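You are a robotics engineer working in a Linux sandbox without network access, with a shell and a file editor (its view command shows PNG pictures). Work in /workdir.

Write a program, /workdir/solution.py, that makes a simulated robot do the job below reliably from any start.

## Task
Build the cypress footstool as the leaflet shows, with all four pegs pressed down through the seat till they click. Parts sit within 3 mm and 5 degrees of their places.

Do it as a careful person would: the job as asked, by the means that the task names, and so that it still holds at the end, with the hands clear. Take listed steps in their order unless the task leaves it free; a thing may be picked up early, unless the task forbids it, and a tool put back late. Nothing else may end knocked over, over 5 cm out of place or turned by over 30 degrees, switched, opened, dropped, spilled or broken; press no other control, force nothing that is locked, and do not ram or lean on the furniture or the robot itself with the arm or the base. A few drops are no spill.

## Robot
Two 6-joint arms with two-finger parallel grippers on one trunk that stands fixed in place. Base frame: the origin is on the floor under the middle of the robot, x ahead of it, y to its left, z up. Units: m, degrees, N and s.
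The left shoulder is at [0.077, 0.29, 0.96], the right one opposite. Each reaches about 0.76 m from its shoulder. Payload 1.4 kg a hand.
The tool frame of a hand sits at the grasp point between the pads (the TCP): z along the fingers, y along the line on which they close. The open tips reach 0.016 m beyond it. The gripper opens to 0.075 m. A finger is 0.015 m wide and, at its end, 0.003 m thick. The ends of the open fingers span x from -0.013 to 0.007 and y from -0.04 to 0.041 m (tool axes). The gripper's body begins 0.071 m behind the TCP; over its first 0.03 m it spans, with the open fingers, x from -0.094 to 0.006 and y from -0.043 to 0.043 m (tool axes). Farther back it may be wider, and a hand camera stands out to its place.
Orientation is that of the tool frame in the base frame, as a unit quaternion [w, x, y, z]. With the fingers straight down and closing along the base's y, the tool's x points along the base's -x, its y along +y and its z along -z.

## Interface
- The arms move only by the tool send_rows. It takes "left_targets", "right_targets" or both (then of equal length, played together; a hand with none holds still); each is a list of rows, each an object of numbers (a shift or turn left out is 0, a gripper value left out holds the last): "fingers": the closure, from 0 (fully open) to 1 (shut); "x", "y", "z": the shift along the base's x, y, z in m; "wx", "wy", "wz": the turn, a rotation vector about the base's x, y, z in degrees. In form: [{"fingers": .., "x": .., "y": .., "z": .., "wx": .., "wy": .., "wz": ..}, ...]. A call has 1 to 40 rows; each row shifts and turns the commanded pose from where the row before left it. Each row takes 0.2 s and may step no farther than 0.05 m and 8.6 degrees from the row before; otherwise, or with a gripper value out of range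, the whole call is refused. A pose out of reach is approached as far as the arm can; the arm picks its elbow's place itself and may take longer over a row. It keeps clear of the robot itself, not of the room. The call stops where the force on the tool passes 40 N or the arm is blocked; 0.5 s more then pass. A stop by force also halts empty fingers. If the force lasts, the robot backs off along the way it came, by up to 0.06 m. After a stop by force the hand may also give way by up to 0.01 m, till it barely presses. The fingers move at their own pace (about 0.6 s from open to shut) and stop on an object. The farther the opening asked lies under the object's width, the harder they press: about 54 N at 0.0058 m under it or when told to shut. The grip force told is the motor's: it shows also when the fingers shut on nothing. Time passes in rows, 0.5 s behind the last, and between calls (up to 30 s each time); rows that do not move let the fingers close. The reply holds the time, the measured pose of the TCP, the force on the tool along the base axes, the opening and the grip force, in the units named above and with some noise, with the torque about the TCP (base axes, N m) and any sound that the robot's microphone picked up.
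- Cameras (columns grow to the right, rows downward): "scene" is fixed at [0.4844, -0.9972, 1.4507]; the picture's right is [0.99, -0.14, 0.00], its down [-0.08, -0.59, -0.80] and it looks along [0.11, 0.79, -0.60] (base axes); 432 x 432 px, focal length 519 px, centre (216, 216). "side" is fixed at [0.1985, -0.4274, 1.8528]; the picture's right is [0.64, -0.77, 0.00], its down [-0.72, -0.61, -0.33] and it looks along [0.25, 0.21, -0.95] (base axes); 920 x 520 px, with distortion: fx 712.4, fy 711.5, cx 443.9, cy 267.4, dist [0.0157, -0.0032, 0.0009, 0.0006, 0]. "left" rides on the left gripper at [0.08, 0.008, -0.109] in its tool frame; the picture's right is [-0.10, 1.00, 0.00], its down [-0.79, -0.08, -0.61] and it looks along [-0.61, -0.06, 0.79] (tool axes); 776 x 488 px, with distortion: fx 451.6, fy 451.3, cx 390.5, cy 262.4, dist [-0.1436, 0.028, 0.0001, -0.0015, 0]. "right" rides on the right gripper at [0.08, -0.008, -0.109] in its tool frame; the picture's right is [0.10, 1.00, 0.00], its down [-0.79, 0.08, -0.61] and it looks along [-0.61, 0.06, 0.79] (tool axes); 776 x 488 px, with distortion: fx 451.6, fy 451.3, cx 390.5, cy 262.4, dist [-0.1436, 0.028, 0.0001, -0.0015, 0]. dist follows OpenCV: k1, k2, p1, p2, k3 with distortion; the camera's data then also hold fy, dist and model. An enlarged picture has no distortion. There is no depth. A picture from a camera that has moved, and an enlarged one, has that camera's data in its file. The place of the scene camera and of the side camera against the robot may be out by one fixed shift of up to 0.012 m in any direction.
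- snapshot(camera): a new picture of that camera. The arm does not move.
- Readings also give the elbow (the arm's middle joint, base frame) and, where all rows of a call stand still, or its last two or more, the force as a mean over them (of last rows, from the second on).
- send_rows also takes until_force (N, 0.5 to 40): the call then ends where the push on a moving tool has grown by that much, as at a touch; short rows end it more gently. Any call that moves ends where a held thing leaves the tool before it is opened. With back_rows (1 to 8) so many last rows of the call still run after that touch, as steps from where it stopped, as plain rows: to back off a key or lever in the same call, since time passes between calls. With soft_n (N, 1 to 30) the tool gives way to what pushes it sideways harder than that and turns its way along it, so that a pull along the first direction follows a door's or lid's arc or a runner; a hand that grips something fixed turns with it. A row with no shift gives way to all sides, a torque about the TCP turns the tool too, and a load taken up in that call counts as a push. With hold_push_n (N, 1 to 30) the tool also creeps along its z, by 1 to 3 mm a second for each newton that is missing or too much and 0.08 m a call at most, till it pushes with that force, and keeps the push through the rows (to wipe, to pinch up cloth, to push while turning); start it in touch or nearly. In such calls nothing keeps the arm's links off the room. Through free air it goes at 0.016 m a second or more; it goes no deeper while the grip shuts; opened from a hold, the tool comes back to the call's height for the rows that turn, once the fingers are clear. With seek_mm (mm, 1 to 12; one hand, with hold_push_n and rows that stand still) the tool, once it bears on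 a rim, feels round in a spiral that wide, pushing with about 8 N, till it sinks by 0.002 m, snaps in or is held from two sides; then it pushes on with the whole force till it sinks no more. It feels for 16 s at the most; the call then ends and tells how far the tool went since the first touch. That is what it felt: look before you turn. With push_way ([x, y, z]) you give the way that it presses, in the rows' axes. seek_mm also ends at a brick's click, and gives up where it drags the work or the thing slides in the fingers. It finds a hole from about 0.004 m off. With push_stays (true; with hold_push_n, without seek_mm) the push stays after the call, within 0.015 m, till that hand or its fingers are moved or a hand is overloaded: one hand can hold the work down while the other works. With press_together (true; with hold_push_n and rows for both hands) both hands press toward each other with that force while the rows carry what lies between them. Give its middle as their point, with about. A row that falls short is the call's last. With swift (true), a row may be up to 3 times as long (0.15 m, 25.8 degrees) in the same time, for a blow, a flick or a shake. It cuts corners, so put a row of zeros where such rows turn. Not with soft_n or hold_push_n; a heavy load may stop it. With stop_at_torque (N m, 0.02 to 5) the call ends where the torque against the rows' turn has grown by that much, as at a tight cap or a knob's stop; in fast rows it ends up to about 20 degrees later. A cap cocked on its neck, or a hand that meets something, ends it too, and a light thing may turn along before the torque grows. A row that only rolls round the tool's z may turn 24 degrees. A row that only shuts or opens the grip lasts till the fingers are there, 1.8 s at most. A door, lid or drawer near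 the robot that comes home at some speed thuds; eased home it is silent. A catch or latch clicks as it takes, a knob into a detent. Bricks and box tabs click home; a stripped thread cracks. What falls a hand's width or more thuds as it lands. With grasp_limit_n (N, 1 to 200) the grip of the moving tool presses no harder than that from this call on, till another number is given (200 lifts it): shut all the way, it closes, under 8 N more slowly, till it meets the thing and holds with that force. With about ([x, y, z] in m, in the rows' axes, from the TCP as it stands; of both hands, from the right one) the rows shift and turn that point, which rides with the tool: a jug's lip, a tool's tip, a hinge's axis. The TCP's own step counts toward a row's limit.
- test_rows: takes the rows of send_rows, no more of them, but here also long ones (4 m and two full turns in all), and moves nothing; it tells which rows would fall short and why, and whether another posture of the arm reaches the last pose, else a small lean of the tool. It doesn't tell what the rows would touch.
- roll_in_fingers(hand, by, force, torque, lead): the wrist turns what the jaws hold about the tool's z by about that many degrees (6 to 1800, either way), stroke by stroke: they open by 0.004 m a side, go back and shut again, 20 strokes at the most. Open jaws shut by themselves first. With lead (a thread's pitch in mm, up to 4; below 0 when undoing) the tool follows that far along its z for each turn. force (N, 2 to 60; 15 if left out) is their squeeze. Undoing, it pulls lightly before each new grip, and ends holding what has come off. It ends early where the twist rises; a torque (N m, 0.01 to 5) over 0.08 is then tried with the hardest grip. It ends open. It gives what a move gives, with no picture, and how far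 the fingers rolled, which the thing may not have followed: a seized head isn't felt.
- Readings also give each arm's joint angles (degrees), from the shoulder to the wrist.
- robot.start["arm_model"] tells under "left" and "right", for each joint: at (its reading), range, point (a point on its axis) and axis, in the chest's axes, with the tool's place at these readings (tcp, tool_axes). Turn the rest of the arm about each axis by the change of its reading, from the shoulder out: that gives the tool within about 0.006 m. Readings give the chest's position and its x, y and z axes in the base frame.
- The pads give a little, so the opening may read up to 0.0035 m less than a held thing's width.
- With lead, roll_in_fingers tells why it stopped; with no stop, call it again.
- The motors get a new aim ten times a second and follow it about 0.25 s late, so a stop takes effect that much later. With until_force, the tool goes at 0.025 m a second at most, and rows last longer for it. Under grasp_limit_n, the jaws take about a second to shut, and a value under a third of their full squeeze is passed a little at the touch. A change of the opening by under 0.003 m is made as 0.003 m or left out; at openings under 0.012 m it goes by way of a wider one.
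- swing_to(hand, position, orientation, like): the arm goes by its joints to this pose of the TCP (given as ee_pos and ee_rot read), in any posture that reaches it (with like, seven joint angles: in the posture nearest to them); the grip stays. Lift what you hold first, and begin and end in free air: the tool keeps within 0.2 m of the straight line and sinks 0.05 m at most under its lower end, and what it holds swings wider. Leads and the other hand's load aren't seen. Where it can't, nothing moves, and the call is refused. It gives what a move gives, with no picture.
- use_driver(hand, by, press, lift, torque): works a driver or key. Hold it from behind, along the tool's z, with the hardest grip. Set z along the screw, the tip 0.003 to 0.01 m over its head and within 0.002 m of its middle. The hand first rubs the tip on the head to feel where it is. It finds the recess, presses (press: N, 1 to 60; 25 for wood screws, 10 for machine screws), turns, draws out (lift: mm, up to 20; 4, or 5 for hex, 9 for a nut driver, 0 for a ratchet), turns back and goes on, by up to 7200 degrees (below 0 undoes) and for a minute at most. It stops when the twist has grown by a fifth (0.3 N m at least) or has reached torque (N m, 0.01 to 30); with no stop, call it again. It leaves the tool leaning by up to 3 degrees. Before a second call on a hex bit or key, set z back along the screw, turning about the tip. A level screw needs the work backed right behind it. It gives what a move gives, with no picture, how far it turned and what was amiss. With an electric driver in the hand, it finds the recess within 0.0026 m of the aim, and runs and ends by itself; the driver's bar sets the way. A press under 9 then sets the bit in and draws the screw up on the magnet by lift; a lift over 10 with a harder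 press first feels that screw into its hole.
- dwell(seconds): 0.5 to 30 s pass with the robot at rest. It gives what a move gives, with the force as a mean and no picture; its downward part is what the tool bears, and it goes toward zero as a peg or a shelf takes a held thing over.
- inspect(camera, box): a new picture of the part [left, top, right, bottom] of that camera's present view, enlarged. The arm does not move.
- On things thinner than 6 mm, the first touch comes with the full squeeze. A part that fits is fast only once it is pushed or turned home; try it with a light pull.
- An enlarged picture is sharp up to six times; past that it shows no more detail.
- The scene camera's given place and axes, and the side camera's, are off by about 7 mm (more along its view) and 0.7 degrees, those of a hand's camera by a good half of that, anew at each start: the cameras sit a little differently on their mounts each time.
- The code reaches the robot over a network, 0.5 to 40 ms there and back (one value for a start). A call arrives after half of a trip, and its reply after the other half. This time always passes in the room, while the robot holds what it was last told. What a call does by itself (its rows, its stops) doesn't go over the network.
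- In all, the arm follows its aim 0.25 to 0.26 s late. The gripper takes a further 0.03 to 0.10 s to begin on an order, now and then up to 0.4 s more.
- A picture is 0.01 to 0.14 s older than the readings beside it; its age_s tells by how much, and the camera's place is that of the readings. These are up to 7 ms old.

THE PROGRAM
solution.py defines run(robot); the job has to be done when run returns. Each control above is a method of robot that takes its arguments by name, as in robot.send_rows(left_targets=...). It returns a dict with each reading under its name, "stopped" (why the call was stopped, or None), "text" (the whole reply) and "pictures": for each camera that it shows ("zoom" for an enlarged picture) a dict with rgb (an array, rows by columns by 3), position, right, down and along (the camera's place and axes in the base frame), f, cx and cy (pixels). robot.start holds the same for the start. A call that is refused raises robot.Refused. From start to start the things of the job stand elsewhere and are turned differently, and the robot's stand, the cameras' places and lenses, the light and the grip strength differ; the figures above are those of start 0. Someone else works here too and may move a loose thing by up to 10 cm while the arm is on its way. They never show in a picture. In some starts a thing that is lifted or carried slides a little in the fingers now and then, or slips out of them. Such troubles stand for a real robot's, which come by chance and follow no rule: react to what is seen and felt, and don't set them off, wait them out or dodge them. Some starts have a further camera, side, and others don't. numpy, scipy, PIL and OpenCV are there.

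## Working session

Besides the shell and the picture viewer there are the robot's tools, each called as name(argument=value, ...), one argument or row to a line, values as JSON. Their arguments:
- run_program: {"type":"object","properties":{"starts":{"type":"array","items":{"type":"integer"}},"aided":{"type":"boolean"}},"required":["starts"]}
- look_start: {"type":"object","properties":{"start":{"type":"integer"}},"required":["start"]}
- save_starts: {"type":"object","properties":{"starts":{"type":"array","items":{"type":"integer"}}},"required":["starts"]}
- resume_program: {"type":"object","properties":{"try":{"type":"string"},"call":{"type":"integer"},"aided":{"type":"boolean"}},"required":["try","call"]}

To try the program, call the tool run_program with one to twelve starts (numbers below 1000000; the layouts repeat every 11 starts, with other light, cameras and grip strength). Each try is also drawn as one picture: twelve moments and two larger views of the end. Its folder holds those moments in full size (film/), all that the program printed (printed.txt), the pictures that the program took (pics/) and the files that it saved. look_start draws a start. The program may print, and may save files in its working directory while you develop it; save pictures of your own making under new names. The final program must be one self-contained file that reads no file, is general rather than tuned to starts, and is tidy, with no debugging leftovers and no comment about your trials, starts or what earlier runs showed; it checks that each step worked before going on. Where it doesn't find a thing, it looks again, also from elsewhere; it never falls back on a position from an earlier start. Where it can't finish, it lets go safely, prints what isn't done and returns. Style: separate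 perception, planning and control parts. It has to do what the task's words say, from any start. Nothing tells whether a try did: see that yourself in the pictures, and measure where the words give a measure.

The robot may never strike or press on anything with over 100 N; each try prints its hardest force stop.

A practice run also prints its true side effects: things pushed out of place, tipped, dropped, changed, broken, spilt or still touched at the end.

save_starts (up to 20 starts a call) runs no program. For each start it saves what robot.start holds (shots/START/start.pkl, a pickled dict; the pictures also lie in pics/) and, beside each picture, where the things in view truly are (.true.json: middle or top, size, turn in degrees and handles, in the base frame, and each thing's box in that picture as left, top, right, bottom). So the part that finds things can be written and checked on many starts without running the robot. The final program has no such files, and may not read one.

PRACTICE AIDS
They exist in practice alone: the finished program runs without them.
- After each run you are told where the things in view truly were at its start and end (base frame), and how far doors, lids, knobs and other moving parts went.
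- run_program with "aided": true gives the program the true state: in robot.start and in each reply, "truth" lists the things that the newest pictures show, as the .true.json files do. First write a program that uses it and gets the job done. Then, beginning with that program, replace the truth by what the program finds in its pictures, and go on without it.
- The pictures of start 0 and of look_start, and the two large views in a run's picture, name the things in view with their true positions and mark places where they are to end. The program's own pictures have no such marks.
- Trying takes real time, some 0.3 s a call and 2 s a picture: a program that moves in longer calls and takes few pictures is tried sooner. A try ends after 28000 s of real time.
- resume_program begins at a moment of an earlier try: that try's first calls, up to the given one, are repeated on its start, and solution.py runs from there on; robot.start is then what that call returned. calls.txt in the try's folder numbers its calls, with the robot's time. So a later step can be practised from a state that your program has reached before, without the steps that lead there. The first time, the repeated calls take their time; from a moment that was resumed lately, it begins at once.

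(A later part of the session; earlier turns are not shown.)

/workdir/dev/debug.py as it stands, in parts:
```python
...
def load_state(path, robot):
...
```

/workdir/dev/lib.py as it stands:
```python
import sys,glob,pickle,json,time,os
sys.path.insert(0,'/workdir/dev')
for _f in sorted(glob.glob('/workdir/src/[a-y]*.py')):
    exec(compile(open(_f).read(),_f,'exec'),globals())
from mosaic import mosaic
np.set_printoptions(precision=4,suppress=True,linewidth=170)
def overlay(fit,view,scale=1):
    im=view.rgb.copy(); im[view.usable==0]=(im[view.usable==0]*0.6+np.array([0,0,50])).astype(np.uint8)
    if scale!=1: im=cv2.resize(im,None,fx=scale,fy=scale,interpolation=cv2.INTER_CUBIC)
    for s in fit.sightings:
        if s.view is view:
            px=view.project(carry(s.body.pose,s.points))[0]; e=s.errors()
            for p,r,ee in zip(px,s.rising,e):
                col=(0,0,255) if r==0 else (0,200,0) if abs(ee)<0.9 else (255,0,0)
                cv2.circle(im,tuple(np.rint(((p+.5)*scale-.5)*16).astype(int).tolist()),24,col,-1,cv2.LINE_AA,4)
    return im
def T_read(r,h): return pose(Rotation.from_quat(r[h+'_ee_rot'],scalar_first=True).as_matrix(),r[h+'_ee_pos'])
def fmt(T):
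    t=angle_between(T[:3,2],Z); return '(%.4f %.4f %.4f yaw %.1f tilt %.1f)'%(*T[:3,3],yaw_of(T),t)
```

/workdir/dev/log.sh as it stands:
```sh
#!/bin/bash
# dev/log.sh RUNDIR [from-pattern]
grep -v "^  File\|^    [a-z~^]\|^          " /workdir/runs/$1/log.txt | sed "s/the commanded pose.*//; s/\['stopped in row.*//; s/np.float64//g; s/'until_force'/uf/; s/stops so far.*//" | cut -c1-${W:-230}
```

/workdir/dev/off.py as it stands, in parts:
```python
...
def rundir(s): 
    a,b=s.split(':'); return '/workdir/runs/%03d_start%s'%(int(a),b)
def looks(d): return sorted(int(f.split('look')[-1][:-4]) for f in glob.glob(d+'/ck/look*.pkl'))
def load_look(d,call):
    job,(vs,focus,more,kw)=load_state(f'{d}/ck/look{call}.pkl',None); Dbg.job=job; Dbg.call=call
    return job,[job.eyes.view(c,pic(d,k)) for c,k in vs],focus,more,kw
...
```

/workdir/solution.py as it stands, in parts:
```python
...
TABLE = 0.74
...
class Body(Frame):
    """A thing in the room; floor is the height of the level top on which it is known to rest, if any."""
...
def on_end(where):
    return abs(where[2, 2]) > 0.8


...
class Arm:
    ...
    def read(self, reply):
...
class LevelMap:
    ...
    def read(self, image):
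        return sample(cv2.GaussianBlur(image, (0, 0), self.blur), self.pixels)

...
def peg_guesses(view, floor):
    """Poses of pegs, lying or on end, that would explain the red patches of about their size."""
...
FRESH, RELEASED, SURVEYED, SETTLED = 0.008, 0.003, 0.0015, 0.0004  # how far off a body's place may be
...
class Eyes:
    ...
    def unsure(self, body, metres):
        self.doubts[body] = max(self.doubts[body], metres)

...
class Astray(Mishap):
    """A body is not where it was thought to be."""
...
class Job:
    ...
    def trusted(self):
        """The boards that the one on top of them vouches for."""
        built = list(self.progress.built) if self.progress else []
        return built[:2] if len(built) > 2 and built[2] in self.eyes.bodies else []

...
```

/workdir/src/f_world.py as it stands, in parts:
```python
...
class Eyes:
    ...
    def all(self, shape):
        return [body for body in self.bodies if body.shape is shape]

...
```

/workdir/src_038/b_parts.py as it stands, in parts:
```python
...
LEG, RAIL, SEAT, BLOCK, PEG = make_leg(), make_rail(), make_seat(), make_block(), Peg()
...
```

```bash
cd /workdir; cat src/i_skills.py
```

```text
# ======================================================================================
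# Control, second part: what a hand does with a part.
# ======================================================================================

TOUCH = 8  # N
FIRST_SQUEEZE, FULL_SQUEEZE = 6, 200  # N; a hard grip would shoot away a peg that is caught by its bevel
ENTRY = {LEG: 0.0, RAIL: LEG_NOTCH_DEEP, SEAT: GROOVE_DEEP, PEG: PEG_STARTED}  # how far over its place a part can first touch
POISE = 0.004  # the gap under a part at the last look
DRAG_LAG = 0.015  # the seat stays this far behind the aim of the fingers that draw it
OVERSHOOT = np.array([0.035, DRAG_LAG, 0])  # legs lean when the stool is slid across them; coming back stands them up
SHORTFALL = {RAIL: 0.004, SEAT: 0.0025, PEG: 0.005}  # a part that stops this far above its place has met something


def squared_to_pads(shape, in_hand, grip):
    """Where a part lies in the hand once the pads have shut on it."""
    if shape is PEG and grip.width == PEG_THICK:
        rotation = aligning(in_hand[:3, 2], in_hand[:3, 2] * [1, 0, 1])
    else:
        normal = in_hand[:3, :3] @ grip.tool[:3, 1] if shape is not PEG else in_hand[:3, 2]
        rotation = aligning(normal, Y * np.sign(normal[1]))
    squared = pose(rotation) @ in_hand
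    squared[1, 3] = inverse(grip.tool)[1, 3]
    return squared


def around(point, reach):
    return point + reach * np.vstack([np.eye(3), -np.eye(3)])


class Hands:
    def __init__(self, robot, arms, eyes):
        self.arms, self.eyes, self.mover = arms, eyes, Mover(robot)

    def other(self, arm):
        return self.arms[arm is self.arms[0]]

    def obstacles(self, arm, *without):
        bodies = [body for body in self.eyes.solids() if body is not arm.load and body not in without]
        return [(body.shape, body.pose) for body in bodies] + arm_obstacles(self.other(arm))

    def travel(self, arm, joints, opening=None):
        way = None
        if joint_room(joints) > -5:
            way = WayFinder(arm, joints, self.obstacles(arm), self.eyes.table, max(arm.opening, opening or 0)).search()
        if way is None:
            arm.failures.append(joints)
            raise Mishap(f"the {arm.hand} arm finds no free way")
        self.mover.follow(arm, way, opening)

    def park(self, arm, target, watched, busy=()):
        """Takes an arm to where it sees a target and hides none of the watched points from the fixed cameras."""
        lines = [(camera.pose[:3, 3], point) for camera in self.eyes.fixed for point in watched]
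        joints = choose_lookout(arm, target, lines, busy)
        if np.abs(joints - arm.joints).max() > 6:
            self.travel(arm, joints, FULL_OPENING)

    def make_way(self, arm, tools):
        """Parks the other arm clear of one that is to work at these poses, looking at the last of them."""
        places = np.array(tools)[:, :3, 3]
        self.park(self.other(arm), places[-1], places[-1:], arm_points(arm, np.nan_to_num(arm.solve(tools))))

    def unseen(self, arm, focus, close=None, watchers=2):
        """Looks for some bodies with a hand's own camera, and with others too if close gives points to enlarge."""
        views = [self.eyes.view(self.eyes.on_hand[arm])]
        if close is not None:
            views += self.eyes.close_views(arm, focus, close, watchers)
        return self.eyes.find_again(views, focus)

    def look(self, arm, focus, close=None, watchers=2):
        for body in self.unseen(arm, focus, close, watchers):
            raise Astray(body, "is not where it was expected")

    def approach(self, arm, tool, opening=None):
        """Travels to a true pose, or over it by as much as the arm's height may be in doubt there."""
        margin = 2.5 * arm.height_doubt(np.nan_to_num(arm.solve(tool))) - 0.008
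        options = arm.solve([raised(tool, height) for height in np.linspace(max(margin, 0), 0, 4)])
        self.travel(arm, options[np.minimum(arm.room(options), LEAST_ROOM).argmax()], opening)

    def grasp(self, arm, body, grip):
        self.eyes.unsure(body, RELEASED)
        vantage = choose_vantage(arm, body, grip, self.obstacles(arm))
        if vantage is not None:
            self.approach(arm, vantage, grip.opening)
            self.look(arm, [body])
        self.approach(arm, grip.hover(body.pose), grip.opening)
        close = body.corners if body.shape is not PEG else None if body.floor == TABLE else around(body.middle, 0.055)
        self.look(arm, [body], close, 1)
        self.mover.settle(arm, grip.hover(body.pose), 0.002)
        self.mover.settle(arm, raised(body.pose @ grip.tool, 0.005), 0.0015)
        self.look(arm, [body])
        where = body.pose
        if body.shape is PEG and not on_end(where):
            self.mover.settle(arm, raised(where @ grip.tool, 0.002), 0.0008)
            if self.mover.lower(arm, 0.008, TOUCH)["stopped"]:
                where = raised(where, np.clip(arm.tool.pose[2, 3] - (where @ grip.tool)[2, 3] + 0.0005, -0.004, 0.004))
        else:
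            self.mover.settle(arm, where @ grip.tool, 0.0008)
        self.mover.set_opening(arm, 0.0, grasp_limit_n=FIRST_SQUEEZE)
        self.mover.set_opening(arm, 0.0, grasp_limit_n=FULL_SQUEEZE)
        arm.grip = grip
        if abs(arm.opening - grip.width + 0.001) > 0.004:
            self.back_off(arm)
            raise Astray(body, "was not between the fingers")
        arm.origin = body.pose
        arm.load, arm.in_hand = body, squared_to_pads(body.shape, inverse(arm.tool.pose) @ where, grip)

    def take(self, arm, body, grip):
        self.grasp(arm, body, grip)
        self.mover.settle(arm, raised(arm.tool.pose, 0.003 + (LIFT if body.floor == TABLE else RISE[body.shape])), 0.003)

    def steer(self, arm, touching, gap, within, tries=4):
        """Holds the load a gap over a pose at which it would touch. If it touches sooner, it hangs lower than it seemed to."""
        for _ in range(3):
            tool, corners = raised(touching, gap) @ inverse(arm.in_hand), carry(arm.in_hand, arm.load.shape.corners)
            if self.mover.settle(arm, tool, within, corners, tries):
                return
            arm.in_hand = inverse(arm.tool.pose) @ raised(arm.load.pose, min(touching[2, 3] - arm.load.pose[2, 3], -0.001))
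        raise Mishap(f"the {NAMES[arm.load.shape]} is caught on something")

    def line_up(self, arm, entry, focus, close):
        """Poises the load over the pose that entry gives, looking and correcting till it is seen there."""
        for _ in range(4):
            self.steer(arm, entry(), POISE, 0.001)
            self.eyes.unsure(arm.load, SURVEYED)
            self.look(arm, focus, close)
            if miss(arm.load.pose, raised(entry(), POISE), arm.load.shape.corners) < 0.002:
                return
        raise Mishap(f"the {NAMES[arm.load.shape]} could not be lined up")

    def set_down(self, arm, goal, beyond=0.004):
        """Lowers the load till it rests; gives the height that it then has over its goal."""
        drop = arm.load.pose[2, 3] - goal[2, 3]
        stopped = drop > 0.008 and self.mover.lower(arm, drop - 0.004, TOUCH, 0.002)["stopped"]
        if not stopped and arm.force[2] < TOUCH:
            self.mover.lower(arm, arm.load.pose[2, 3] - goal[2, 3] + beyond, TOUCH)
        return arm.load.pose[2, 3] - goal[2, 3]

    def back_off(self, arm):
        """Draws the fingers away. If they cannot open, they close again a little, or they would take along what they are wedged in."""
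        if arm.opening > 0.003:
            self.mover.set_opening(arm, arm.grip.opening)
            if arm.opening < arm.grip.opening - 0.004:
                self.mover.set_opening(arm, arm.opening - 0.004)
        self.mover.settle(arm, arm.tool.pose @ shift(z=-arm.grip.back_off), 0.005)

    def let_go(self, arm, goal):
        body, arm.load = arm.load, None
        body.floor = TABLE if on_table(body.shape, goal) else None
        if body.floor is not None:
            body.pose = levelled(body.shape, body.pose)
        self.eyes.unsure(body, RELEASED)
        self.back_off(arm)

    def set_free(self, arm):
        """Sets whatever a hand holds on what lies under it, and lets go."""
        if arm.load is not None:
            self.mover.lower(arm, arm.load.corners[:, 2].min() - TABLE + 0.005, TOUCH, 0.004)
            self.let_go(arm, arm.load.pose)

    def withdraw(self, arm):
        """Lifts a hand away from the things, which may no longer be as they were known."""
        goal = (choose_retreat if arm.load is None else choose_lift)(arm, self.obstacles(arm))
        if goal[2, 3] > arm.tool.pose[2, 3] + 0.01:
            self.mover.slide(arm, goal)

    def bring(self, arm, wanted):
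        self.approach(arm, wanted @ inverse(arm.in_hand))
        self.eyes.unsure(arm.load, RELEASED)

    def put_down(self, arm, goal):
        body = arm.load
        self.bring(arm, raised(goal, LIFT))
        if not self.unseen(arm, [body], np.vstack([body.corners, carry(goal, body.shape.corners)]), 1):
            self.steer(arm, goal, POISE, 0.0015)
        self.set_down(arm, goal, 0.01)
        self.let_go(arm, goal)
        self.look(arm, [body])

    def fit_in(self, arm, aim, built):
        """Puts the load into the stool, at the pose that aim gives."""
        body = arm.load
        self.bring(arm, raised(aim(), RISE[body.shape]))
        if body.shape is PEG:
            focus, close = [body, built[-1]], around(aim()[:3, 3], 0.055)
        else:
            focus = [body, *built[:2]]
            close = np.vstack([carry(aim(), body.shape.corners), *(part.corners for part in focus)])
        self.look(arm, focus, close)

        def entry():
            return raised(aim(), ENTRY[body.shape])

        if body.shape is RAIL:
            self.steer(arm, raised(entry(), RAIL_NOTCH_DEEP), 2 * POISE, 0.002)
            self.eyes.unsure(body, SURVEYED)
            self.look(arm, focus, close)
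        for _ in range(3):
            self.line_up(arm, entry, focus, close)
            if body.shape is LEG:
                self.steer(arm, entry(), 0.001, 0.0006, 12)
                break
            self.steer(arm, entry(), POISE - 0.001, 0.0007, 10)
            if self.set_down(arm, aim(), 0.0 if body.shape is PEG else 0.004) < SHORTFALL[body.shape]:
                break
            self.mover.settle(arm, raised(arm.tool.pose, entry()[2, 3] + POISE - body.pose[2, 3]), 0.003)
        else:
            raise Mishap(f"the {NAMES[body.shape]} does not go in")
        self.let_go(arm, aim())
        for part in built:
            self.eyes.unsure(part, SURVEYED)
        if body.shape is PEG:
            body.pose = raised(aim(), PEG_STARTED - PEG_LOOSE)
        elif body.shape is SEAT:
            body.floor = aim()[2, 3]
        self.look(arm, focus, close)

    def press(self, move, hole, stool):
        """Presses a peg home; tells whether it clicked."""
        arm, peg = move.arm, move.body
        rise = PEG_LONG - peg_depth(peg, hole())
        close = around(hole()[:3, 3], 0.055)

        def over_peg(height):
            return pose(move.rotation, carry(hole(), Z * (rise + height)) - move.rotation @ move.tip)

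        self.approach(arm, over_peg(0.018), 0.0)
        self.look(arm, [stool])
        self.mover.settle(arm, over_peg(0.005), 0.001)
        self.look(arm, [stool])
        self.mover.settle(arm, over_peg(0.003), 0.0008)
        clicked = self.mover.push_down(arm, move.tip, rise + 0.014)
        self.mover.settle(arm, over_peg(0.018), 0.005)
        self.eyes.unsure(stool, RELEASED)
        if not clicked:
            self.eyes.unsure(peg, FRESH)
            self.look(arm, [stool, peg], close)
        return clicked

    def shove(self, move):
        """Slides the stool over the table by its seat, which would come off the pegs if it were lifted."""
        arm, stool = move.arm, move.body
        riders = {peg: inverse(stool.pose) @ peg.pose for peg in self.eyes.all(PEG) if peg.floor != TABLE}
        self.grasp(arm, stool, move.grip)
        ends = [goal @ shift(*OVERSHOOT * unit((inverse(start) @ goal)[:3, 3])) for start, goal in zip([stool.pose, *move.goals], move.goals)]
        self.mover.slide(arm, raised(ends + move.goals[-1:], 0.002) @ inverse(arm.in_hand), 0.005, until_force=BLOCKED)
        self.mover.lower(arm, 0.005, TOUCH)
        self.let_go(arm, move.goals[-1])
        self.eyes.unsure(stool, FRESH)
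        self.look(arm, [stool], stool.corners)
        for peg, place in riders.items():
            peg.pose = stool.pose @ place
            self.eyes.unsure(peg, FRESH)
            self.look(arm, [stool, peg], around(peg.middle, 0.055))

    def drag(self, move):
        arm, seat = move.arm, move.body
        self.eyes.unsure(seat, RELEASED)
        self.approach(arm, raised(seat.pose @ move.hook, 0.035), 0.0)
        self.look(arm, [seat])
        self.mover.settle(arm, raised(seat.pose @ move.hook, 0.016), 0.0015)
        self.look(arm, [seat])
        self.mover.settle(arm, seat.pose @ move.hook, 0.0015)
        pull = seat.pose[:3, :3] @ move.pull
        self.mover.slide(arm, shift(*pull + DRAG_LAG * unit(pull)) @ arm.tool.pose, 0.008)
        self.mover.settle(arm, shift(*-0.005 * unit(pull)) @ arm.tool.pose, 0.003)
        self.mover.settle(arm, raised(arm.tool.pose, 0.035), 0.005)
        seat.pose = move.goal
        self.eyes.unsure(seat, FRESH)
        self.look(arm, [seat])
```

```bash
cd /workdir; W=230 dev/log.sh 042_start233 | grep -v "^ *[0-9]* [0-9]*s [lr] " | sed -n '/SCEN rail.flat \[/,$p' | head -70; echo; W=200 dev/log.sh 042_start227 | grep -B8 -A3 "was stopped" | head -40
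```

```text
SCEN rail/flat [617.7 -225.8 756.0] y-17.1 t32.0
!! TROUBLE at 170 the rail slipped out of the fingers < transfer put_down staged
== step at call 170 258s 05:23:38
withdraw left 
withdraw right 
survey 
park left   
park right   
 look 177 iclr 2.5s S 0.99/527 L 0.88/236 L 0.96/169 B 0.92/297 P 0.22/32 P 0.99/28 P 0.06/30 P 1.00/45 tool l[1.4 -1.0 0.9] 0.6 s[2 2 3] r[0.2 0.7 0.6] 0.5 s[3 2 3]
 look 177 iclr 1.0s S 0.99/527 L 0.88/236 L 0.96/169 B 0.92/297 P 0.99/28 P 0.98/45 R 0.92/112 tool
 look 177 iclr 1.1s S 0.99/527 L 0.88/236 L 0.96/168 B 0.92/297 P 0.99/28 P 0.98/45 R 0.92/112 P 0.90/28 tool
 look 177 iclr 1.6s S 0.99/527 L 0.88/236 L 0.96/168 B 0.92/297 P 0.99/28 P 0.98/45 R 0.92/112 P 0.90/28 P 0.00/15 tool
search 
park left    
 look 180 r 0.3s  tool r[1.3 1.1 0.5] 0.3 s[3 3 3]
 look 180 r 0.6s P 0.79/32 d[-2.3 -18.7 -0.5] 21.6 tool
 look 180 r 0.2s P 0.82/32 tool
= site [479.5 -24.5 740.0] y105.2 t0.0 built 2 leg[-0.0 -0.0 0.0] y-0.0 t0.0 leg[0.0 -0.0 -0.0] y-0.1 t0.0   
park left    
take right peg [494.0 -188.8 746.0] y30.1 t90.0  
 look 183 r 0.3s P 1.00/15 d[-0.7 0.1 -0.0] 2.3 tool r[0.5 2.3 0.1] 0.2 s[4 4 4]
 look 187 r 0.5s r 0.57/48 P 0.96/27 d[-0.2 0.4 -0.0] 1.8 tool r[-0.6 2.8 -0.4] 0.6 s[3 3 3]
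put_down right  
 look 195 r 0.5s P* 0.97/29 d[1.8 -2.5 -5.0] 1.4 tool r[1.8 3.9 0.1] 0.4 s[4 4 5]
let_go right  
 look 202 r 0.4s r 0.65/67 P 0.86/39 d[0.3 7.3 -0.0] 1.3 tool
== step at call 202 316s 05:25:21
= site [479.3 -24.4 740.0] y105.1 t0.0 built 2 leg[-0.1 -0.0 0.0] y0.1 t0.0 leg[0.0 -0.1 0.0] y-0.0 t0.0   
park left    
 look 205 il 1.0s S 0.99/232 L 0.88/208 L 0.76/117 B 0.95/100 P 0.93/32 P 1.00/5 R 0.83/17 P 0.02/31 tool l[0.4 0.5 -0.4] 0.3 s[2 2 3]
!! TROUBLE at 205 the peg is not where it was < glance
== step at call 205 318s 05:25:29
withdraw left 
withdraw right 
survey 
park left   
park right   
 look 212 iclr 1.6s S 0.99/516 L 0.88/232 L 0.94/172 B 0.93/298 P 0.96/28 P 0.99/45 R 0.95/113 P 1.00/26 tool l[1.1 -1.7 0.9] 0.6 s[2 2 3] r[0.1 0.4 0.4] 0.5 s[3 2 3]
 look 212 iclr 1.8s S 0.99/516 L 0.88/233 L 0.94/172 B 0.93/298 P 0.96/28 P 0.99/45 R 0.94/113 P 1.00/26 P 0.00/15 tool
search 
park left    
 look 215 r 0.3s  tool r[2.1 2.4 0.1] 0.6 s[3 3 3]
 look 215 r 0.6s P 0.70/23 d[-1.7 -13.0 0.0] 1.2 tool
 look 215 r 0.1s P 0.73/22 tool
= site [482.8 -23.1 740.0] y104.3 t0.0 built 1 leg[-0.5 5.2 -0.0] y0.9 t0.0 leg[0.0 0.0 0.0] y-0.0 t0.0   
park right    
take left leg [456.9 57.5 740.0] y105.2 t0.0  
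 look 219 lr 0.8s L 0.92/408 p 0.00/40 tool l[-0.0 -0.7 1.4] 0.5 s[4 4 5] r[-1.5 -1.1 -1.8] 0.2 s[3 2 3]
 look 223 l 0.4s L 0.89/135 d[0.3 0.1 -0.1] 0.1 tool l[0.0 0.1 0.9] 0.1 s[3 3 3]
fit_in left   
 look 232 lrc 1.2s L* 0.97/348 d[-1.1 -0.9 0.2] 0.3 L 0.94/556 p 0.00/38 tool l[-0.5 -1.1 -0.2] 0.3 s[2 3 3]
 look 237 lrc 1.1s L* 0.91/347 d[0.1 0.5 0.5] 0.1 L 0.94/544 p 0.00/38 tool l[0.0 0.6 1.1] 0.2 s[2 2 2]
let_go left  
 look 248 lri 1.0s L 0.95/471 d[0.0 0.8 0.0] 0.0 L 0.93/633 p 0.00/67 tool l[1.3 0.4 -0.9] 0.2 s[3 3 3]
== step at call 248 372s 05:27:20
= site [482.1 -22.7 740.0] y104.7 t0.0 built 2 leg[0.2 -0.0 0.0] y-0.1 t0.0 leg[-0.3 -0.1 0.0] y-0.1 t0.1   
park left    
 look 251 il 1.1s S 0.99/239 L 0.85/207 L 0.91/131 B 0.97/106 P 0.94/32 P 1.00/14 R 0.92/29 P 1.00/13 P 0.00/34 tool l[0.5 -0.3 -0.8] 0.4 s[2 2 3]
!! TROUBLE at 251 the peg is not where it was < glance
== step at call 251 379s 05:27:34
withdraw left 
withdraw right 
survey 
park left   
park right   
 look 257 iclr 2.1s S 0.99/456 L 0.89/233 L 0.94/217 B 0.93/210 P 0.92/28 P 0.96/33 R 0.92/98 P 0.96/31 tool l[0.9 -1.2 0.5] 0.5 s[2 2 2] r[1.4 0.1 0.9] 0.4 s[2 2 3]
 look 257 iclr 1.9s S 0.99/456 L 0.89/233 L 0.94/217 B 0.93/210 P 0.92/28 P 0.96/33 R 0.91/99 P 0.97/31 P 0.00/15 tool
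search 
park right    
 look 260 l 0.3s  tool l[2.0 0.0 0.9] 0.7 s[3 3 3]

   61 116s l n1 cmd[0.0 0.0 0.0] 0.0d got[0.4 -0.4 -0.9] F[0 -1 0] w22.0 g6 {'grasp_limit_n': 6}   
   62 117s l n1 cmd[0.0 0.0 0.0] 0.0d got[0.0 0.0 0.0] F[0 1 1] w21.6 g57 {'grasp_limit_n': 200}   
   63 118s l n2 cmd[0.1 -0.0 24.9] 0.0d got[-3.0 1.9 21.5] F[-0 -0 -0] w22.4 g0    
   64 119s l n1 cmd[1.8 -1.1 2.0] 0.5d got[0.4 -1.2 1.1] F[0 -0 -2] w21.2 g59    
fit_in left   
   65 125s l n24 cmd[-129.8 -170.0 10.5] 44.0d got[-124.1 -171.7 15.4] F[-0 1 0] w21.2 g59    
 look 68 lri 1.0s L* 0.62/167 d[2.5 0.4 -4.1] 1.0 L 0.94/365 d[0.2 0.8 0.0] 0.2 p 0.69/26 tool l[1.2 -0.5 -2.6] 0.6 s[5 5 6]
   69 128s l n8 cmd[-9.2 4.0 -27.0] 0.6d got[2.9 4.5 -0.4] F[-1 -1 3] w21.2 g59 {uf: 20.0} STOP in row 8 (left hand): touch  
!! TROUBLE at 69 the left arm was stopped: stopped in row 8 (left hand): the force on the tool changed by as much as was asked; 
== step at call 69 128s 05:19:23
withdraw left 
withdraw right 
```

```bash
cd /workdir/dev; export OMP_NUM_THREADS=1; W=640 C=3 python off.py 042:233 180 215 212 2>&1 | tail -20; W=230 ./log.sh 042_start233 | grep -v "^ *[0-9]* [0-9]*s [lr] " | sed -n '/look 260 l/,$p' | head -50; grep -i "peg" ../runs/042_start233/printed.txt | tail
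```

```text
 look 260 l 0.3s  tool l[2.0 0.0 0.9] 0.7 s[3 3 3]
 look 260 l 0.1s  tool
= site [482.1 -23.0 740.0] y104.6 t0.0 built 2 leg[0.5 0.0 -0.0] y-0.2 t0.0 leg[-0.5 -0.0 0.0] y0.1 t0.0   
park left    
take right rail [610.7 -226.6 747.9] y167.5 t7.7  
 look 264 ri 0.8s R 1.00/152 d[0.0 -0.3 -0.2] 0.2 tool r[-0.9 1.8 -1.0] 0.2 s[4 5 5]
 look 267 r 0.3s R 0.82/70 d[0.4 0.2 0.4] 0.4 tool r[-1.4 2.6 0.1] 0.2 s[3 4 4]
put_down right  
 look 276 rl 0.9s R* 0.82/124 d[1.4 0.4 0.4] 0.5 p 0.00/39 tool l[0.4 -0.5 0.1] 0.5 s[2 2 3] r[0.6 1.0 -0.0] 0.4 s[4 4 4]
let_go right  
 look 282 r 0.5s R 0.88/74 d[-0.9 0.8 -0.0] 0.1 p 0.62/28 p 0.00/39 tool r[-1.5 1.9 0.9] 0.2 s[3 3 3]
== step at call 282 429s 05:29:16
= site [482.1 -22.9 740.0] y104.6 t0.0 built 2 leg[0.3 0.1 -0.0] y-0.2 t0.0 leg[-0.3 -0.0 0.0] y-0.1 t0.0   
park right    
 look 285 ir 1.3s S 0.96/136 L 0.89/175 L 0.96/167 B 0.89/97 P 1.00/12 P 0.83/37 R 0.94/155 P 0.89/26 P 0.00/33 tool r[0.0 -0.4 -1.0] 0.2 s[2 3 3]
!! TROUBLE at 285 the peg is not where it was < glance
== step at call 285 435s 05:29:28
withdraw left 
withdraw right 
survey 
park left   
park right   
 look 291 iclr 1.9s S 0.99/504 L 0.88/276 L 0.90/137 B 0.94/276 P 0.92/28 P 0.95/41 R 0.98/239 P 0.94/33 tool l[0.9 -1.2 0.1] 0.6 s[3 2 3]
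 look 291 iclr 1.6s S 0.99/504 L 0.88/276 L 0.90/137 B 0.94/276 P 0.91/28 P 0.95/41 R 0.98/239 P 0.94/33 P 0.88/37 tool
= site [482.1 -22.8 740.0] y104.7 t0.0 built 2 leg[0.2 0.0 0.1] y-0.0 t0.0 leg[-0.2 -0.0 0.0] y-0.0 t0.0   
park right    
take left rail [428.1 -266.5 740.0] y119.4 t0.0  
 look 295 lr 0.6s R 0.92/257 tool l[-0.9 3.0 -5.1] 1.1 s[5 4 6] r[0.2 0.2 -0.8] 0.1 s[2 2 2]
 look 299 l 0.3s R 0.89/64 d[-0.1 -0.4 -0.1] 0.2 tool l[0.9 2.3 -2.4] 0.4 s[4 4 5]
fit_in left   
 look 307 lir 1.0s R* 0.90/272 d[-1.1 -0.1 -0.9] 0.7 L 0.96/503 L 0.93/306 tool l[-1.0 0.6 -1.4] 0.8 s[4 4 5] r[-0.8 -0.2 -0.5] 0.1 s[1 1 0]
 look 311 lir 0.9s R* 0.93/281 d[0.1 0.4 0.9] 0.2 L 0.93/354 L 0.96/488 tool l[0.1 0.3 0.9] 0.2 s[2 2 3]
 look 318 lir 0.9s R* 0.87/266 d[0.5 1.1 -0.9] 0.2 L 0.92/367 d[-0.1 0.3 0.1] 0.1 L 0.98/426 d[-0.1 0.3 -0.0] 0.2 tool l[0.5 0.9 -0.8] 0.2 s[2 2 3]
let_go left  
 look 334 lir 0.9s L 0.91/440 d[0.1 -0.4 -0.0] 0.2 L 0.96/456 R 0.83/300 d[0.6 1.4 0.4] 0.3 tool
== step at call 334 494s 05:31:28
= site [482.2 -22.9 740.0] y104.7 t0.0 built 3 leg[0.2 0.0 0.1] y-0.0 t0.0 leg[-0.1 -0.1 -0.1] y-0.1 t0.0 rail[0.0 -0.4 1.0] y-0.0 t0.2   
park right    
 look 337 ir 0.9s S 0.99/144 B 0.85/61 P 0.92/12 P 1.00/14 R 0.71/93 P 1.00/13 P 0.80/35 tool r[0.3 -1.1 -0.5] 0.3 s[2 2 3]
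take left seat [564.7 342.3 740.0] y135.1 t0.0  
 look 340 li 2.3s S 0.21/569 tool l[2.0 -1.9 1.4] 0.7 s[4 4 5]
 look 340 li 2.3s S 0.25/537 tool l[2.0 -1.9 1.5] 0.7 s[4 4 5]
!! TROUBLE at 340 the seat is not where it was expected < transfer take grasp look
== step at call 340 501s 05:31:48
withdraw left 
withdraw right 
survey 
park left   
park right   
 look 347 iclr 4.4s S 0.32/442 B 0.93/209 P 0.94/28 P 0.91/33 R 0.81/144 P 0.98/30 P 0.89/31 tool l[0.7 -1.4 0.8] 0.6 s[3 3 3] r[0.6 0.1 0.9] 0.4 s[3 2 3]
Looking again: the peg is not where it was.
Looking again: the peg is not where it was.
Looking again: the peg is not where it was.
```

View /workdir/view/m1.png

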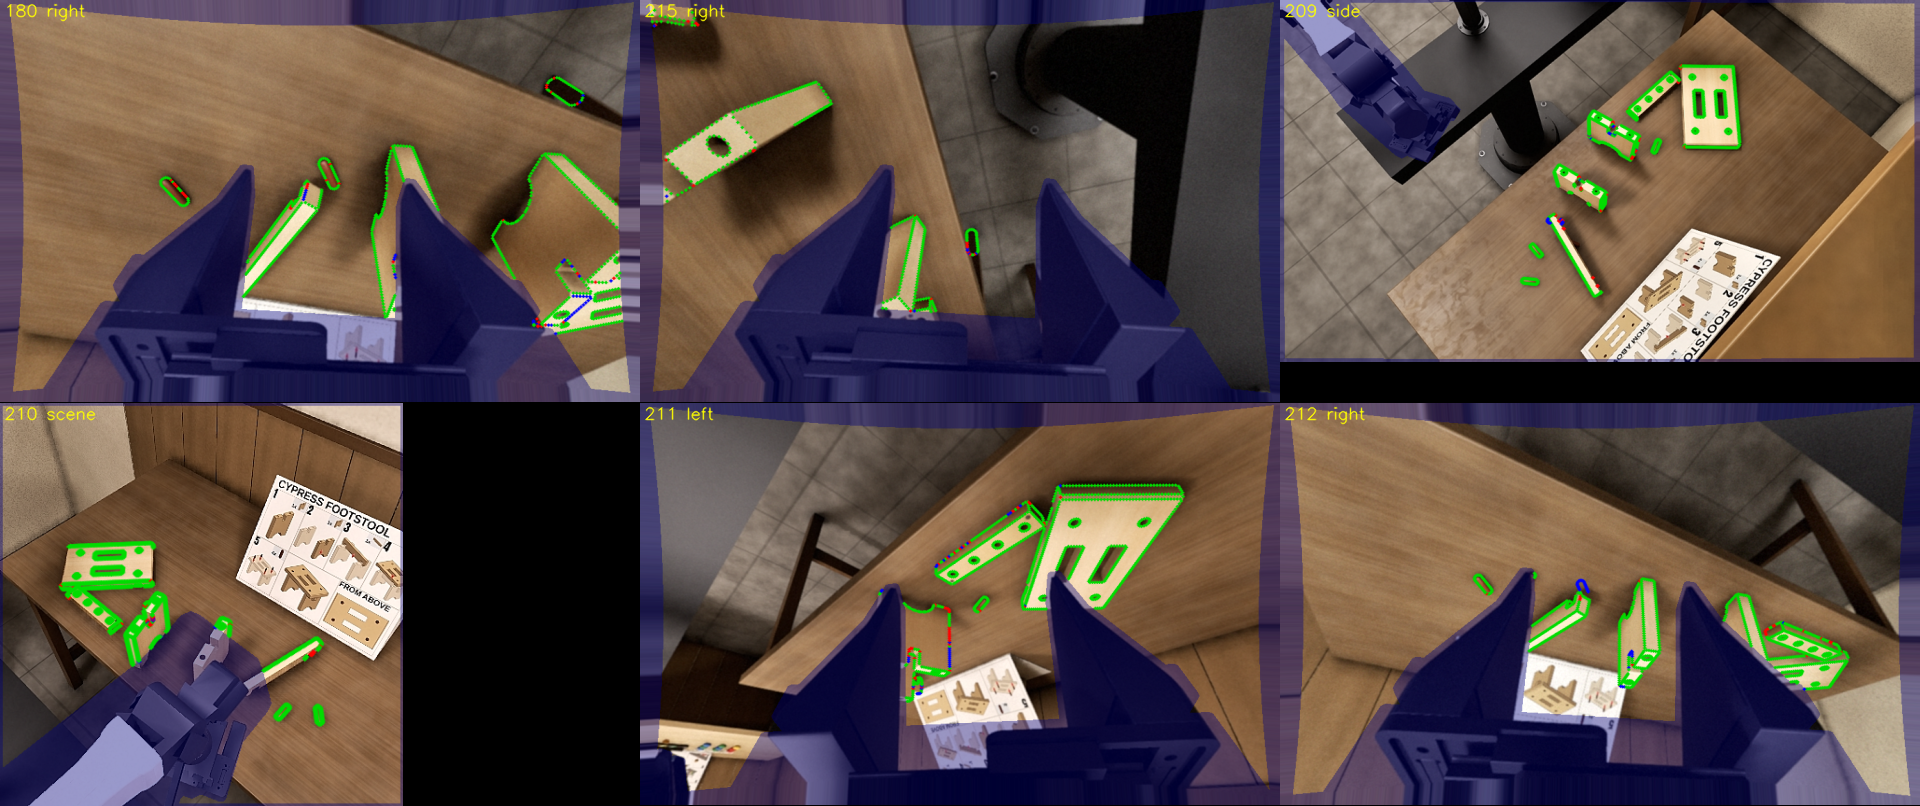

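```bash
cd /workdir; grep -n "def find_table" -A32 src/e_find.py; grep -n "def peg_guesses" -A40 src/e_find.py; cd dev; cat > t20.py <<'E'
from off import *
for s in sys.argv[1:]:
    d=rundir(s); c=looks(d)[2]
    job,(vs,focus,more,kw)=load_state(f'{d}/ck/look{c}.pkl',None)
    t=job.eyes.table
    print(s,np.round(t.low,3),np.round(t.high,3))
d=rundir('042:233')
for c in (180,215,260):
    job,views,focus,more,kw=load_look(d,c)
    print(c,[np.round(p.middle,3) for p in job.eyes.all(PEG)])
E
OMP_NUM_THREADS=1 python t20.py 042:233 042:229 042:227 $(ls ../runs | grep ^034 | sed 's/_start/:/')
```

```text
99:def find_table(views, bodies):
100-    """The table reaches as far as things stand on it, and on toward the robot and some way to the sides while no edge shows."""
101-    tints = []
102-    for view in views:
103-        for body in bodies:
104-            view.cover(body.corners, 0.006)
105-        level = LevelMap(view, TABLE)
106-        colours = np.log(level.read(view.rgb.astype(np.float32)) + 15)
107-        tints.append(np.where(level.shown[..., None], np.dstack([colours.mean(2), 2 * (colours[..., 0] - colours[..., 2])]), np.nan))
108-    corners = np.rint((np.vstack([body.corners for body in bodies])[:, :2] - SEARCH_LOW) / level.cell).astype(int).clip(0)
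109-    (near, right), (far, left) = corners.min(0), corners.max(0)
110-    near -= max(rows_to_edge(tints, near + 1, -1, np.s_[right:left]) - 1, 0)
111-    tints = [tint.swapaxes(0, 1) for tint in tints]
112-    right, left = (start + way * np.clip(rows_to_edge(tints, start, way, np.s_[near + 5:near + 125]) - 15, 0, 60)
113-                   for start, way in ((right, -1), (left, 1)))
114-    return Table(level.places((near, right)), level.places((far, left)))
115-
116-
117-def find_leaflet(views, table):
118-    """A body that fills the room of the white card at the back of the table; None if no card shows."""
119-    votes = []
120-    for view in views:
121-        level = LevelMap(view, TABLE, 0.005)
122-        red, _, blue = cv2.split(level.read(view.rgb.astype(np.float32)))
123-        places = level.places(np.moveaxis(np.indices(red.shape), 0, -1))
124-        bare = level.shown & table.holds(places[:, :, None], 0)
125-        if bare.sum() > 1000:
126-            white = (blue > 1.9 * np.median(blue[bare])) & (blue / (red + 1) > 1.35 * np.median(blue[bare] / (red[bare] + 1)))
127-            white = cv2.morphologyEx((white & level.shown).astype(np.uint8), cv2.MORPH_CLOSE, np.ones((11, 11)))
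128-            votes.append(np.where(level.shown, 2.0 * white - 1, 0))
129-    card = (sum(votes) > 0) & (places[..., 0] > table.high[0] - 0.12) & (places[..., 1] < table.high[1])
130-    count, labels, stats, _ = cv2.connectedComponentsWithStats(cv2.morphologyEx(card.astype(np.uint8), cv2.MORPH_OPEN, np.ones((3, 9))))
131-    if count < 2 or stats[1:, cv2.CC_STAT_AREA].max() < 300:
51:def peg_guesses(view, floor):
52-    """Poses of pegs, lying or on end, that would explain the red patches of about their size."""
53-    level = LevelMap(view, floor + PEG_THICK / 2, 0.0012)
54-    red = level.read(view.red)
55-    around = cv2.medianBlur(cv2.resize(red, None, fx=0.25, fy=0.25).clip(0, 255).astype(np.uint8), 21)
56-    excess = (red - cv2.resize(around, red.shape[::-1])) * level.shown
57-    count, labels, stats, _ = cv2.connectedComponentsWithStats((excess > 32).astype(np.uint8))
58-    guesses = []
59-    for label in range(1, count):
60-        left, top, wide, high, area = stats[label]
61-        if not 0.00015 < area * level.cell ** 2 < 0.003:
62-            continue
63-        window = np.s_[top:top + high, left:left + wide]
64-        patch = excess[window] * (labels[window] == label)
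65-        strength = np.percentile(patch[patch > 0], 80)
66-        places = level.places(np.argwhere(patch > 0.55 * strength) + [top, left])
67-        spreads, axes = np.linalg.eigh(np.cov(places.T))
68-        thick, long = np.sqrt(12 * spreads.clip(0))
69-        if strength > 48 and 0.006 < thick < 0.028 and 0.018 < long < 0.1:
70-            lying = lying_peg(*places.mean(0), heading(axes[:, 1]), floor)
71-            ray = view.pose[:3, 3] - lying[:3, 3]
72-            guesses += [lying] * int(long < 0.058) + [shift(*lying[:3, 3] + ray / ray[2] * (PEG_LONG - PEG_THICK) / 2)]
73-    return guesses
74-
75-
76-@dataclass
77-class Table:
78-    """The part of the table top that is known to be there."""
79-
80-    low: np.ndarray
81-    high: np.ndarray
82-
83-    def brink(self, x, height):
84-        """About how likely a thing that falls from this height is to scatter over the near edge."""
85-        return np.exp(-np.maximum(x - self.low[0], 0) / (0.017 + 0.3 * height))
86-
87-    def holds(self, points, margin):
88-        return ((points[..., :2] > self.low + margin) & (points[..., :2] < self.high - margin)).all((-1, -2))
89-
90-
91-def rows_to_edge(tints, start, way, band):
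042:233 [ 0.354 -0.444] [0.772 0.564]
042:229 [ 0.3  -0.46] [0.811 0.534]
042:227 [ 0.304 -0.562] [0.75  0.448]Traceback (most recent call last):
  File "/workdir/dev/t20.py", line 3, in <module>
    d=rundir(s); c=looks(d)[2]
                   ~~~~~~~~^^^
IndexError: list index out of range
```

```bash
cd /workdir/dev; cat > t20.py <<'E'
from off import *
d=rundir('042:233')
for c in (180,215,260):
    job,views,focus,more,kw=load_look(d,c)
    print(c,[np.round(p.middle,3) for p in job.eyes.all(PEG)])
E
OMP_NUM_THREADS=1 python t20.py; sed -n 91,98p ../src/e_find.py; cat ../shots/$(ls ../shots | head -1)/pics/*side.true.json | head -c 1500; ls ../shots | tr '\n' ' '; ls
```

```text
180 [array([0.546, 0.145, 0.746]), array([ 0.579, -0.358,  0.746]), array([ 0.494, -0.189,  0.746]), array([ 0.332, -0.022,  0.76 ])]
215 [array([0.546, 0.145, 0.746]), array([ 0.579, -0.358,  0.746]), array([ 0.531, -0.294,  0.746]), array([0.335, 0.069, 0.76 ])]
260 [array([0.546, 0.145, 0.746]), array([ 0.579, -0.358,  0.746]), array([ 0.531, -0.294,  0.746]), array([ 0.508, -0.205,  0.746])]
def rows_to_edge(tints, start, way, band):
    """How many rows of some maps lie between a start and the first at which a band of columns is unseen or has a long step in colour."""
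    changes = np.hstack([np.linalg.norm(tint[6:, band] - tint[:-6, band], axis=2) for tint in tints])
    seen = np.isfinite(changes).sum(1)
    is_edge = np.pad(((changes > 0.14).sum(1) > 0.55 * seen) | (seen < 60), 3, constant_values=True)
    return is_edge[min(start, len(is_edge) - 1)::way].argmax()


{"time_s": 0.0, "things": [{"name": "footstool leg", "centre": [0.507, -0.158, 0.806], "size": [0.022, 0.135, 0.132], "yaw": -99.0, "tilt": 0, "foot_top_z": [0.74, 0.872], "box": [407, 193, 486, 287]}, {"name": "footstool leg", "centre": [0.439, -0.446, 0.806], "size": [0.022, 0.135, 0.132], "yaw": -51.0, "tilt": 0, "foot_top_z": [0.74, 0.872], "box": [553, 338, 586, 418]}, {"name": "footstool rail", "centre": [0.505, -0.261, 0.762], "size": [0.228, 0.018, 0.045], "yaw": -29.0, "tilt": 0, "foot_top_z": [0.74, 0.785], "box": [427, 257, 566, 324]}, {"name": "footstool seat", "centre": [0.512, 0.029, 0.751], "size": [0.25, 0.15, 0.022], "yaw": 97.0, "tilt": 0, "foot_top_z": [0.74, 0.762], "box": [278, 116, 451, 260]}, {"name": "cherry peg", "centre": [0.489, 0.239, 0.746], "size": [0.012, 0.012, 0.04], "yaw": -110.0, "tilt": 90, "foot_top_z": [0.74, 0.752], "box": [258, 118, 278, 136]}, {"name": "cherry peg", "centre": [0.348, -0.292, 0.746], "size": [0.012, 0.012, 0.04], "yaw": 176.0, "tilt": 90, "foot_top_z": [0.74, 0.752], "box": [436, 370, 458, 392]}, {"name": "cherry peg", "centre": [0.38, 0.189, 0.746], "size": [0.012, 0.012, 0.04], "yaw": -16.0, "tilt": 90, "foot_top_z": [0.74, 0.752], "box": [235, 177, 252, 197]}, {"name": "cherry peg", "centre": [0.313, -0.385, 0.746], "size": [0.012, 0.012, 0.04], "yaw": -15.0, "tilt": 90, "foot_top_z": [0.74, 0.752], "box": [469, 426, 490, 449]}]}0 1 10 11 12 13 14 141 15 16 17 18 19 2 3 4 5 6 7 8 9 __pycache__
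back.py
build.py
ctl0.py
debug.py
det1.py
drops.py
ed
edit.py
ends.py
exp1.py
fing.py
fstat.py
kin.py
kin0.py
layouts.py
lib.py
log.sh
mc.py
mc2.py
meas.pkl
meas.py
meas2.pkl
meas2.py
meas3.py
mont.py
mosaic.py
off.py
plan1.py
red1.py
regress.py
res_auto.py
scen.py
sites.py
slide.py
sup1.py
surv1.py
t1.py
t10.py
t11.py
t12.py
t13.py
t14.py
t15.py
t16.py
t17.py
t18.py
t19.py
t2.py
t20.py
t3.py
t35.py
t3b.py
t4.py
t5.py
t6.py
t7.py
t8.py
t9.py
tab.py
ways.py
world0.pkl
world1.pkl
world10.pkl
world16.pkl
world2.pkl
world3.pkl
world4.pkl
world5.pkl
world6.pkl
world7.pkl
world8.pkl
world9.pkl
```

```bash
cd /workdir; dev/ed <<'E'
sub('j_','''self.trusted()):
            raise Astray(body, "is not where it was")''','''self.trusted()):
            self.eyes.unsure(body, FRESH)
            raise Astray(body, "is not where it was")''')
sub('f_','''        edge = 0.0 if self.table is None else self.table.low[0] - 0.04
        guesses = [Body(PEG, guess) for guess in peg_guesses(view, TABLE) if guess[0, 3] > edge]
''','''        edge = 0.0 if self.table is None else self.table.low[0]
        guesses = [Body(PEG, guess) for guess in peg_guesses(view, TABLE) if guess[0, 3] > edge - (0.0 if on_end(guess) else 0.04)]
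''')
E
python dev/build.py; wc solution.py; python -m pyflakes solution.py 2>&1 | head; grep -n -i "debug\|print(\|open(\|pickle\|truth\|trial\|start [0-9]" solution.py; python - <<'E'
import re,ast,collections
src=open('/workdir/solution.py').read()
t=ast.parse(src)
names=collections.Counter(re.findall(r'[A-Za-z_]\w*',src))
for n in ast.walk(t):
    if isinstance(n,(ast.FunctionDef,ast.ClassDef)) and names[n.name]<2: print('unused',n.name)
    if isinstance(n,ast.Name) and isinstance(n.ctx,ast.Store) and names[n.id]<2: print('unused var',n.id,n.lineno)
    if isinstance(n,ast.Attribute) and isinstance(n.ctx,ast.Store) and names[n.attr]<2: print('unused attr',n.attr,n.lineno)
print(max(len(l) for l in src.splitlines()))
E
cat src/z_main.py; sed -n 1,60p src/a_base.py
```

```text
3184 lines
  3182  19607 162828 solution.py
python3.13: No module named pyflakes
524:    """One arm's readings, with a running estimate (a Kalman filter) of how far they lie from the truth.
1343:                trial = self.view(camera, camera.blank(box))
1344:                fewest = min(len(s.points) if (s := sight(trial, body, self.solids())) else 0 for body in bodies)
1345:                sharpness = min(trial.f / norm(camera.pose[:3, 3] - points.mean(0)), 3000)
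2140:                moves, trial = [], dict(layout)
2143:                    if cost < 1.4 + HAND_OVER or not (detour := self._detour(trial, site, step, [], cost)):
2145:                    moves += self._done(trial, detour)
2146:                    move = self._direct(trial, site, step)
2987:        print(f"Looking again: {trouble}.")
3162:                    print(f"While clearing away: {trouble}.")
3172:        print("Not done: " + ", ".join(undone) + "." if undone else "The stool is built, and all four pegs have clicked home.")
3180:        print(f"Giving up: {reason}.")
unused on_level
unused grey_edges
unused red_edges
155
def run(robot):
    job = Job(robot)
    try:
        job.run()
    except Exception as reason:  # whatever the cause, the hands must let go and come away
        print(f"Giving up: {reason}.")
    job.leave()
    job.report()
"""Builds the cypress footstool: two legs, the rail, the seat and four pegs."""

import itertools
import math
from contextlib import suppress
from dataclasses import dataclass, replace
from functools import cache, cached_property

import cv2
import numpy as np
from scipy import fft
from scipy.sparse.csgraph import dijkstra
from scipy.spatial.transform import Rotation

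# ======================================================================================
# Geometry. Poses are 4 x 4 matrices in the base frame; lengths in m, angles in degrees.
# ======================================================================================

X, Y, Z = np.eye(3)


def turn(axis, degrees):
    """The rotation matrix about a unit axis."""
    return cv2.Rodrigues(np.asarray(axis, float) * math.radians(degrees))[0]


def pose(rotation=None, position=(0, 0, 0)):
    result = np.eye(4)
    if rotation is not None:
        result[:3, :3] = rotation
    result[:3, 3] = position
    return result


def shift(x=0.0, y=0.0, z=0.0):
    return pose(None, (x, y, z))


def upright(x, y, z, yaw):
    return pose(turn(Z, yaw), (x, y, z))


def raised(frame, height):
    return shift(z=height) @ frame


def inverse(frame):
    return pose(frame[:3, :3].T, -frame[:3, :3].T @ frame[:3, 3])


def carry(frame, points):
    """Takes points from a frame into its parent."""
    return np.asarray(points, float) @ frame[:3, :3].T + frame[:3, 3]


def spread_over(frames, points):
    """The same points carried by each of several poses."""
    return points @ np.swapaxes(frames[..., :3, :3], -1, -2) + frames[..., None, :3, 3]
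```

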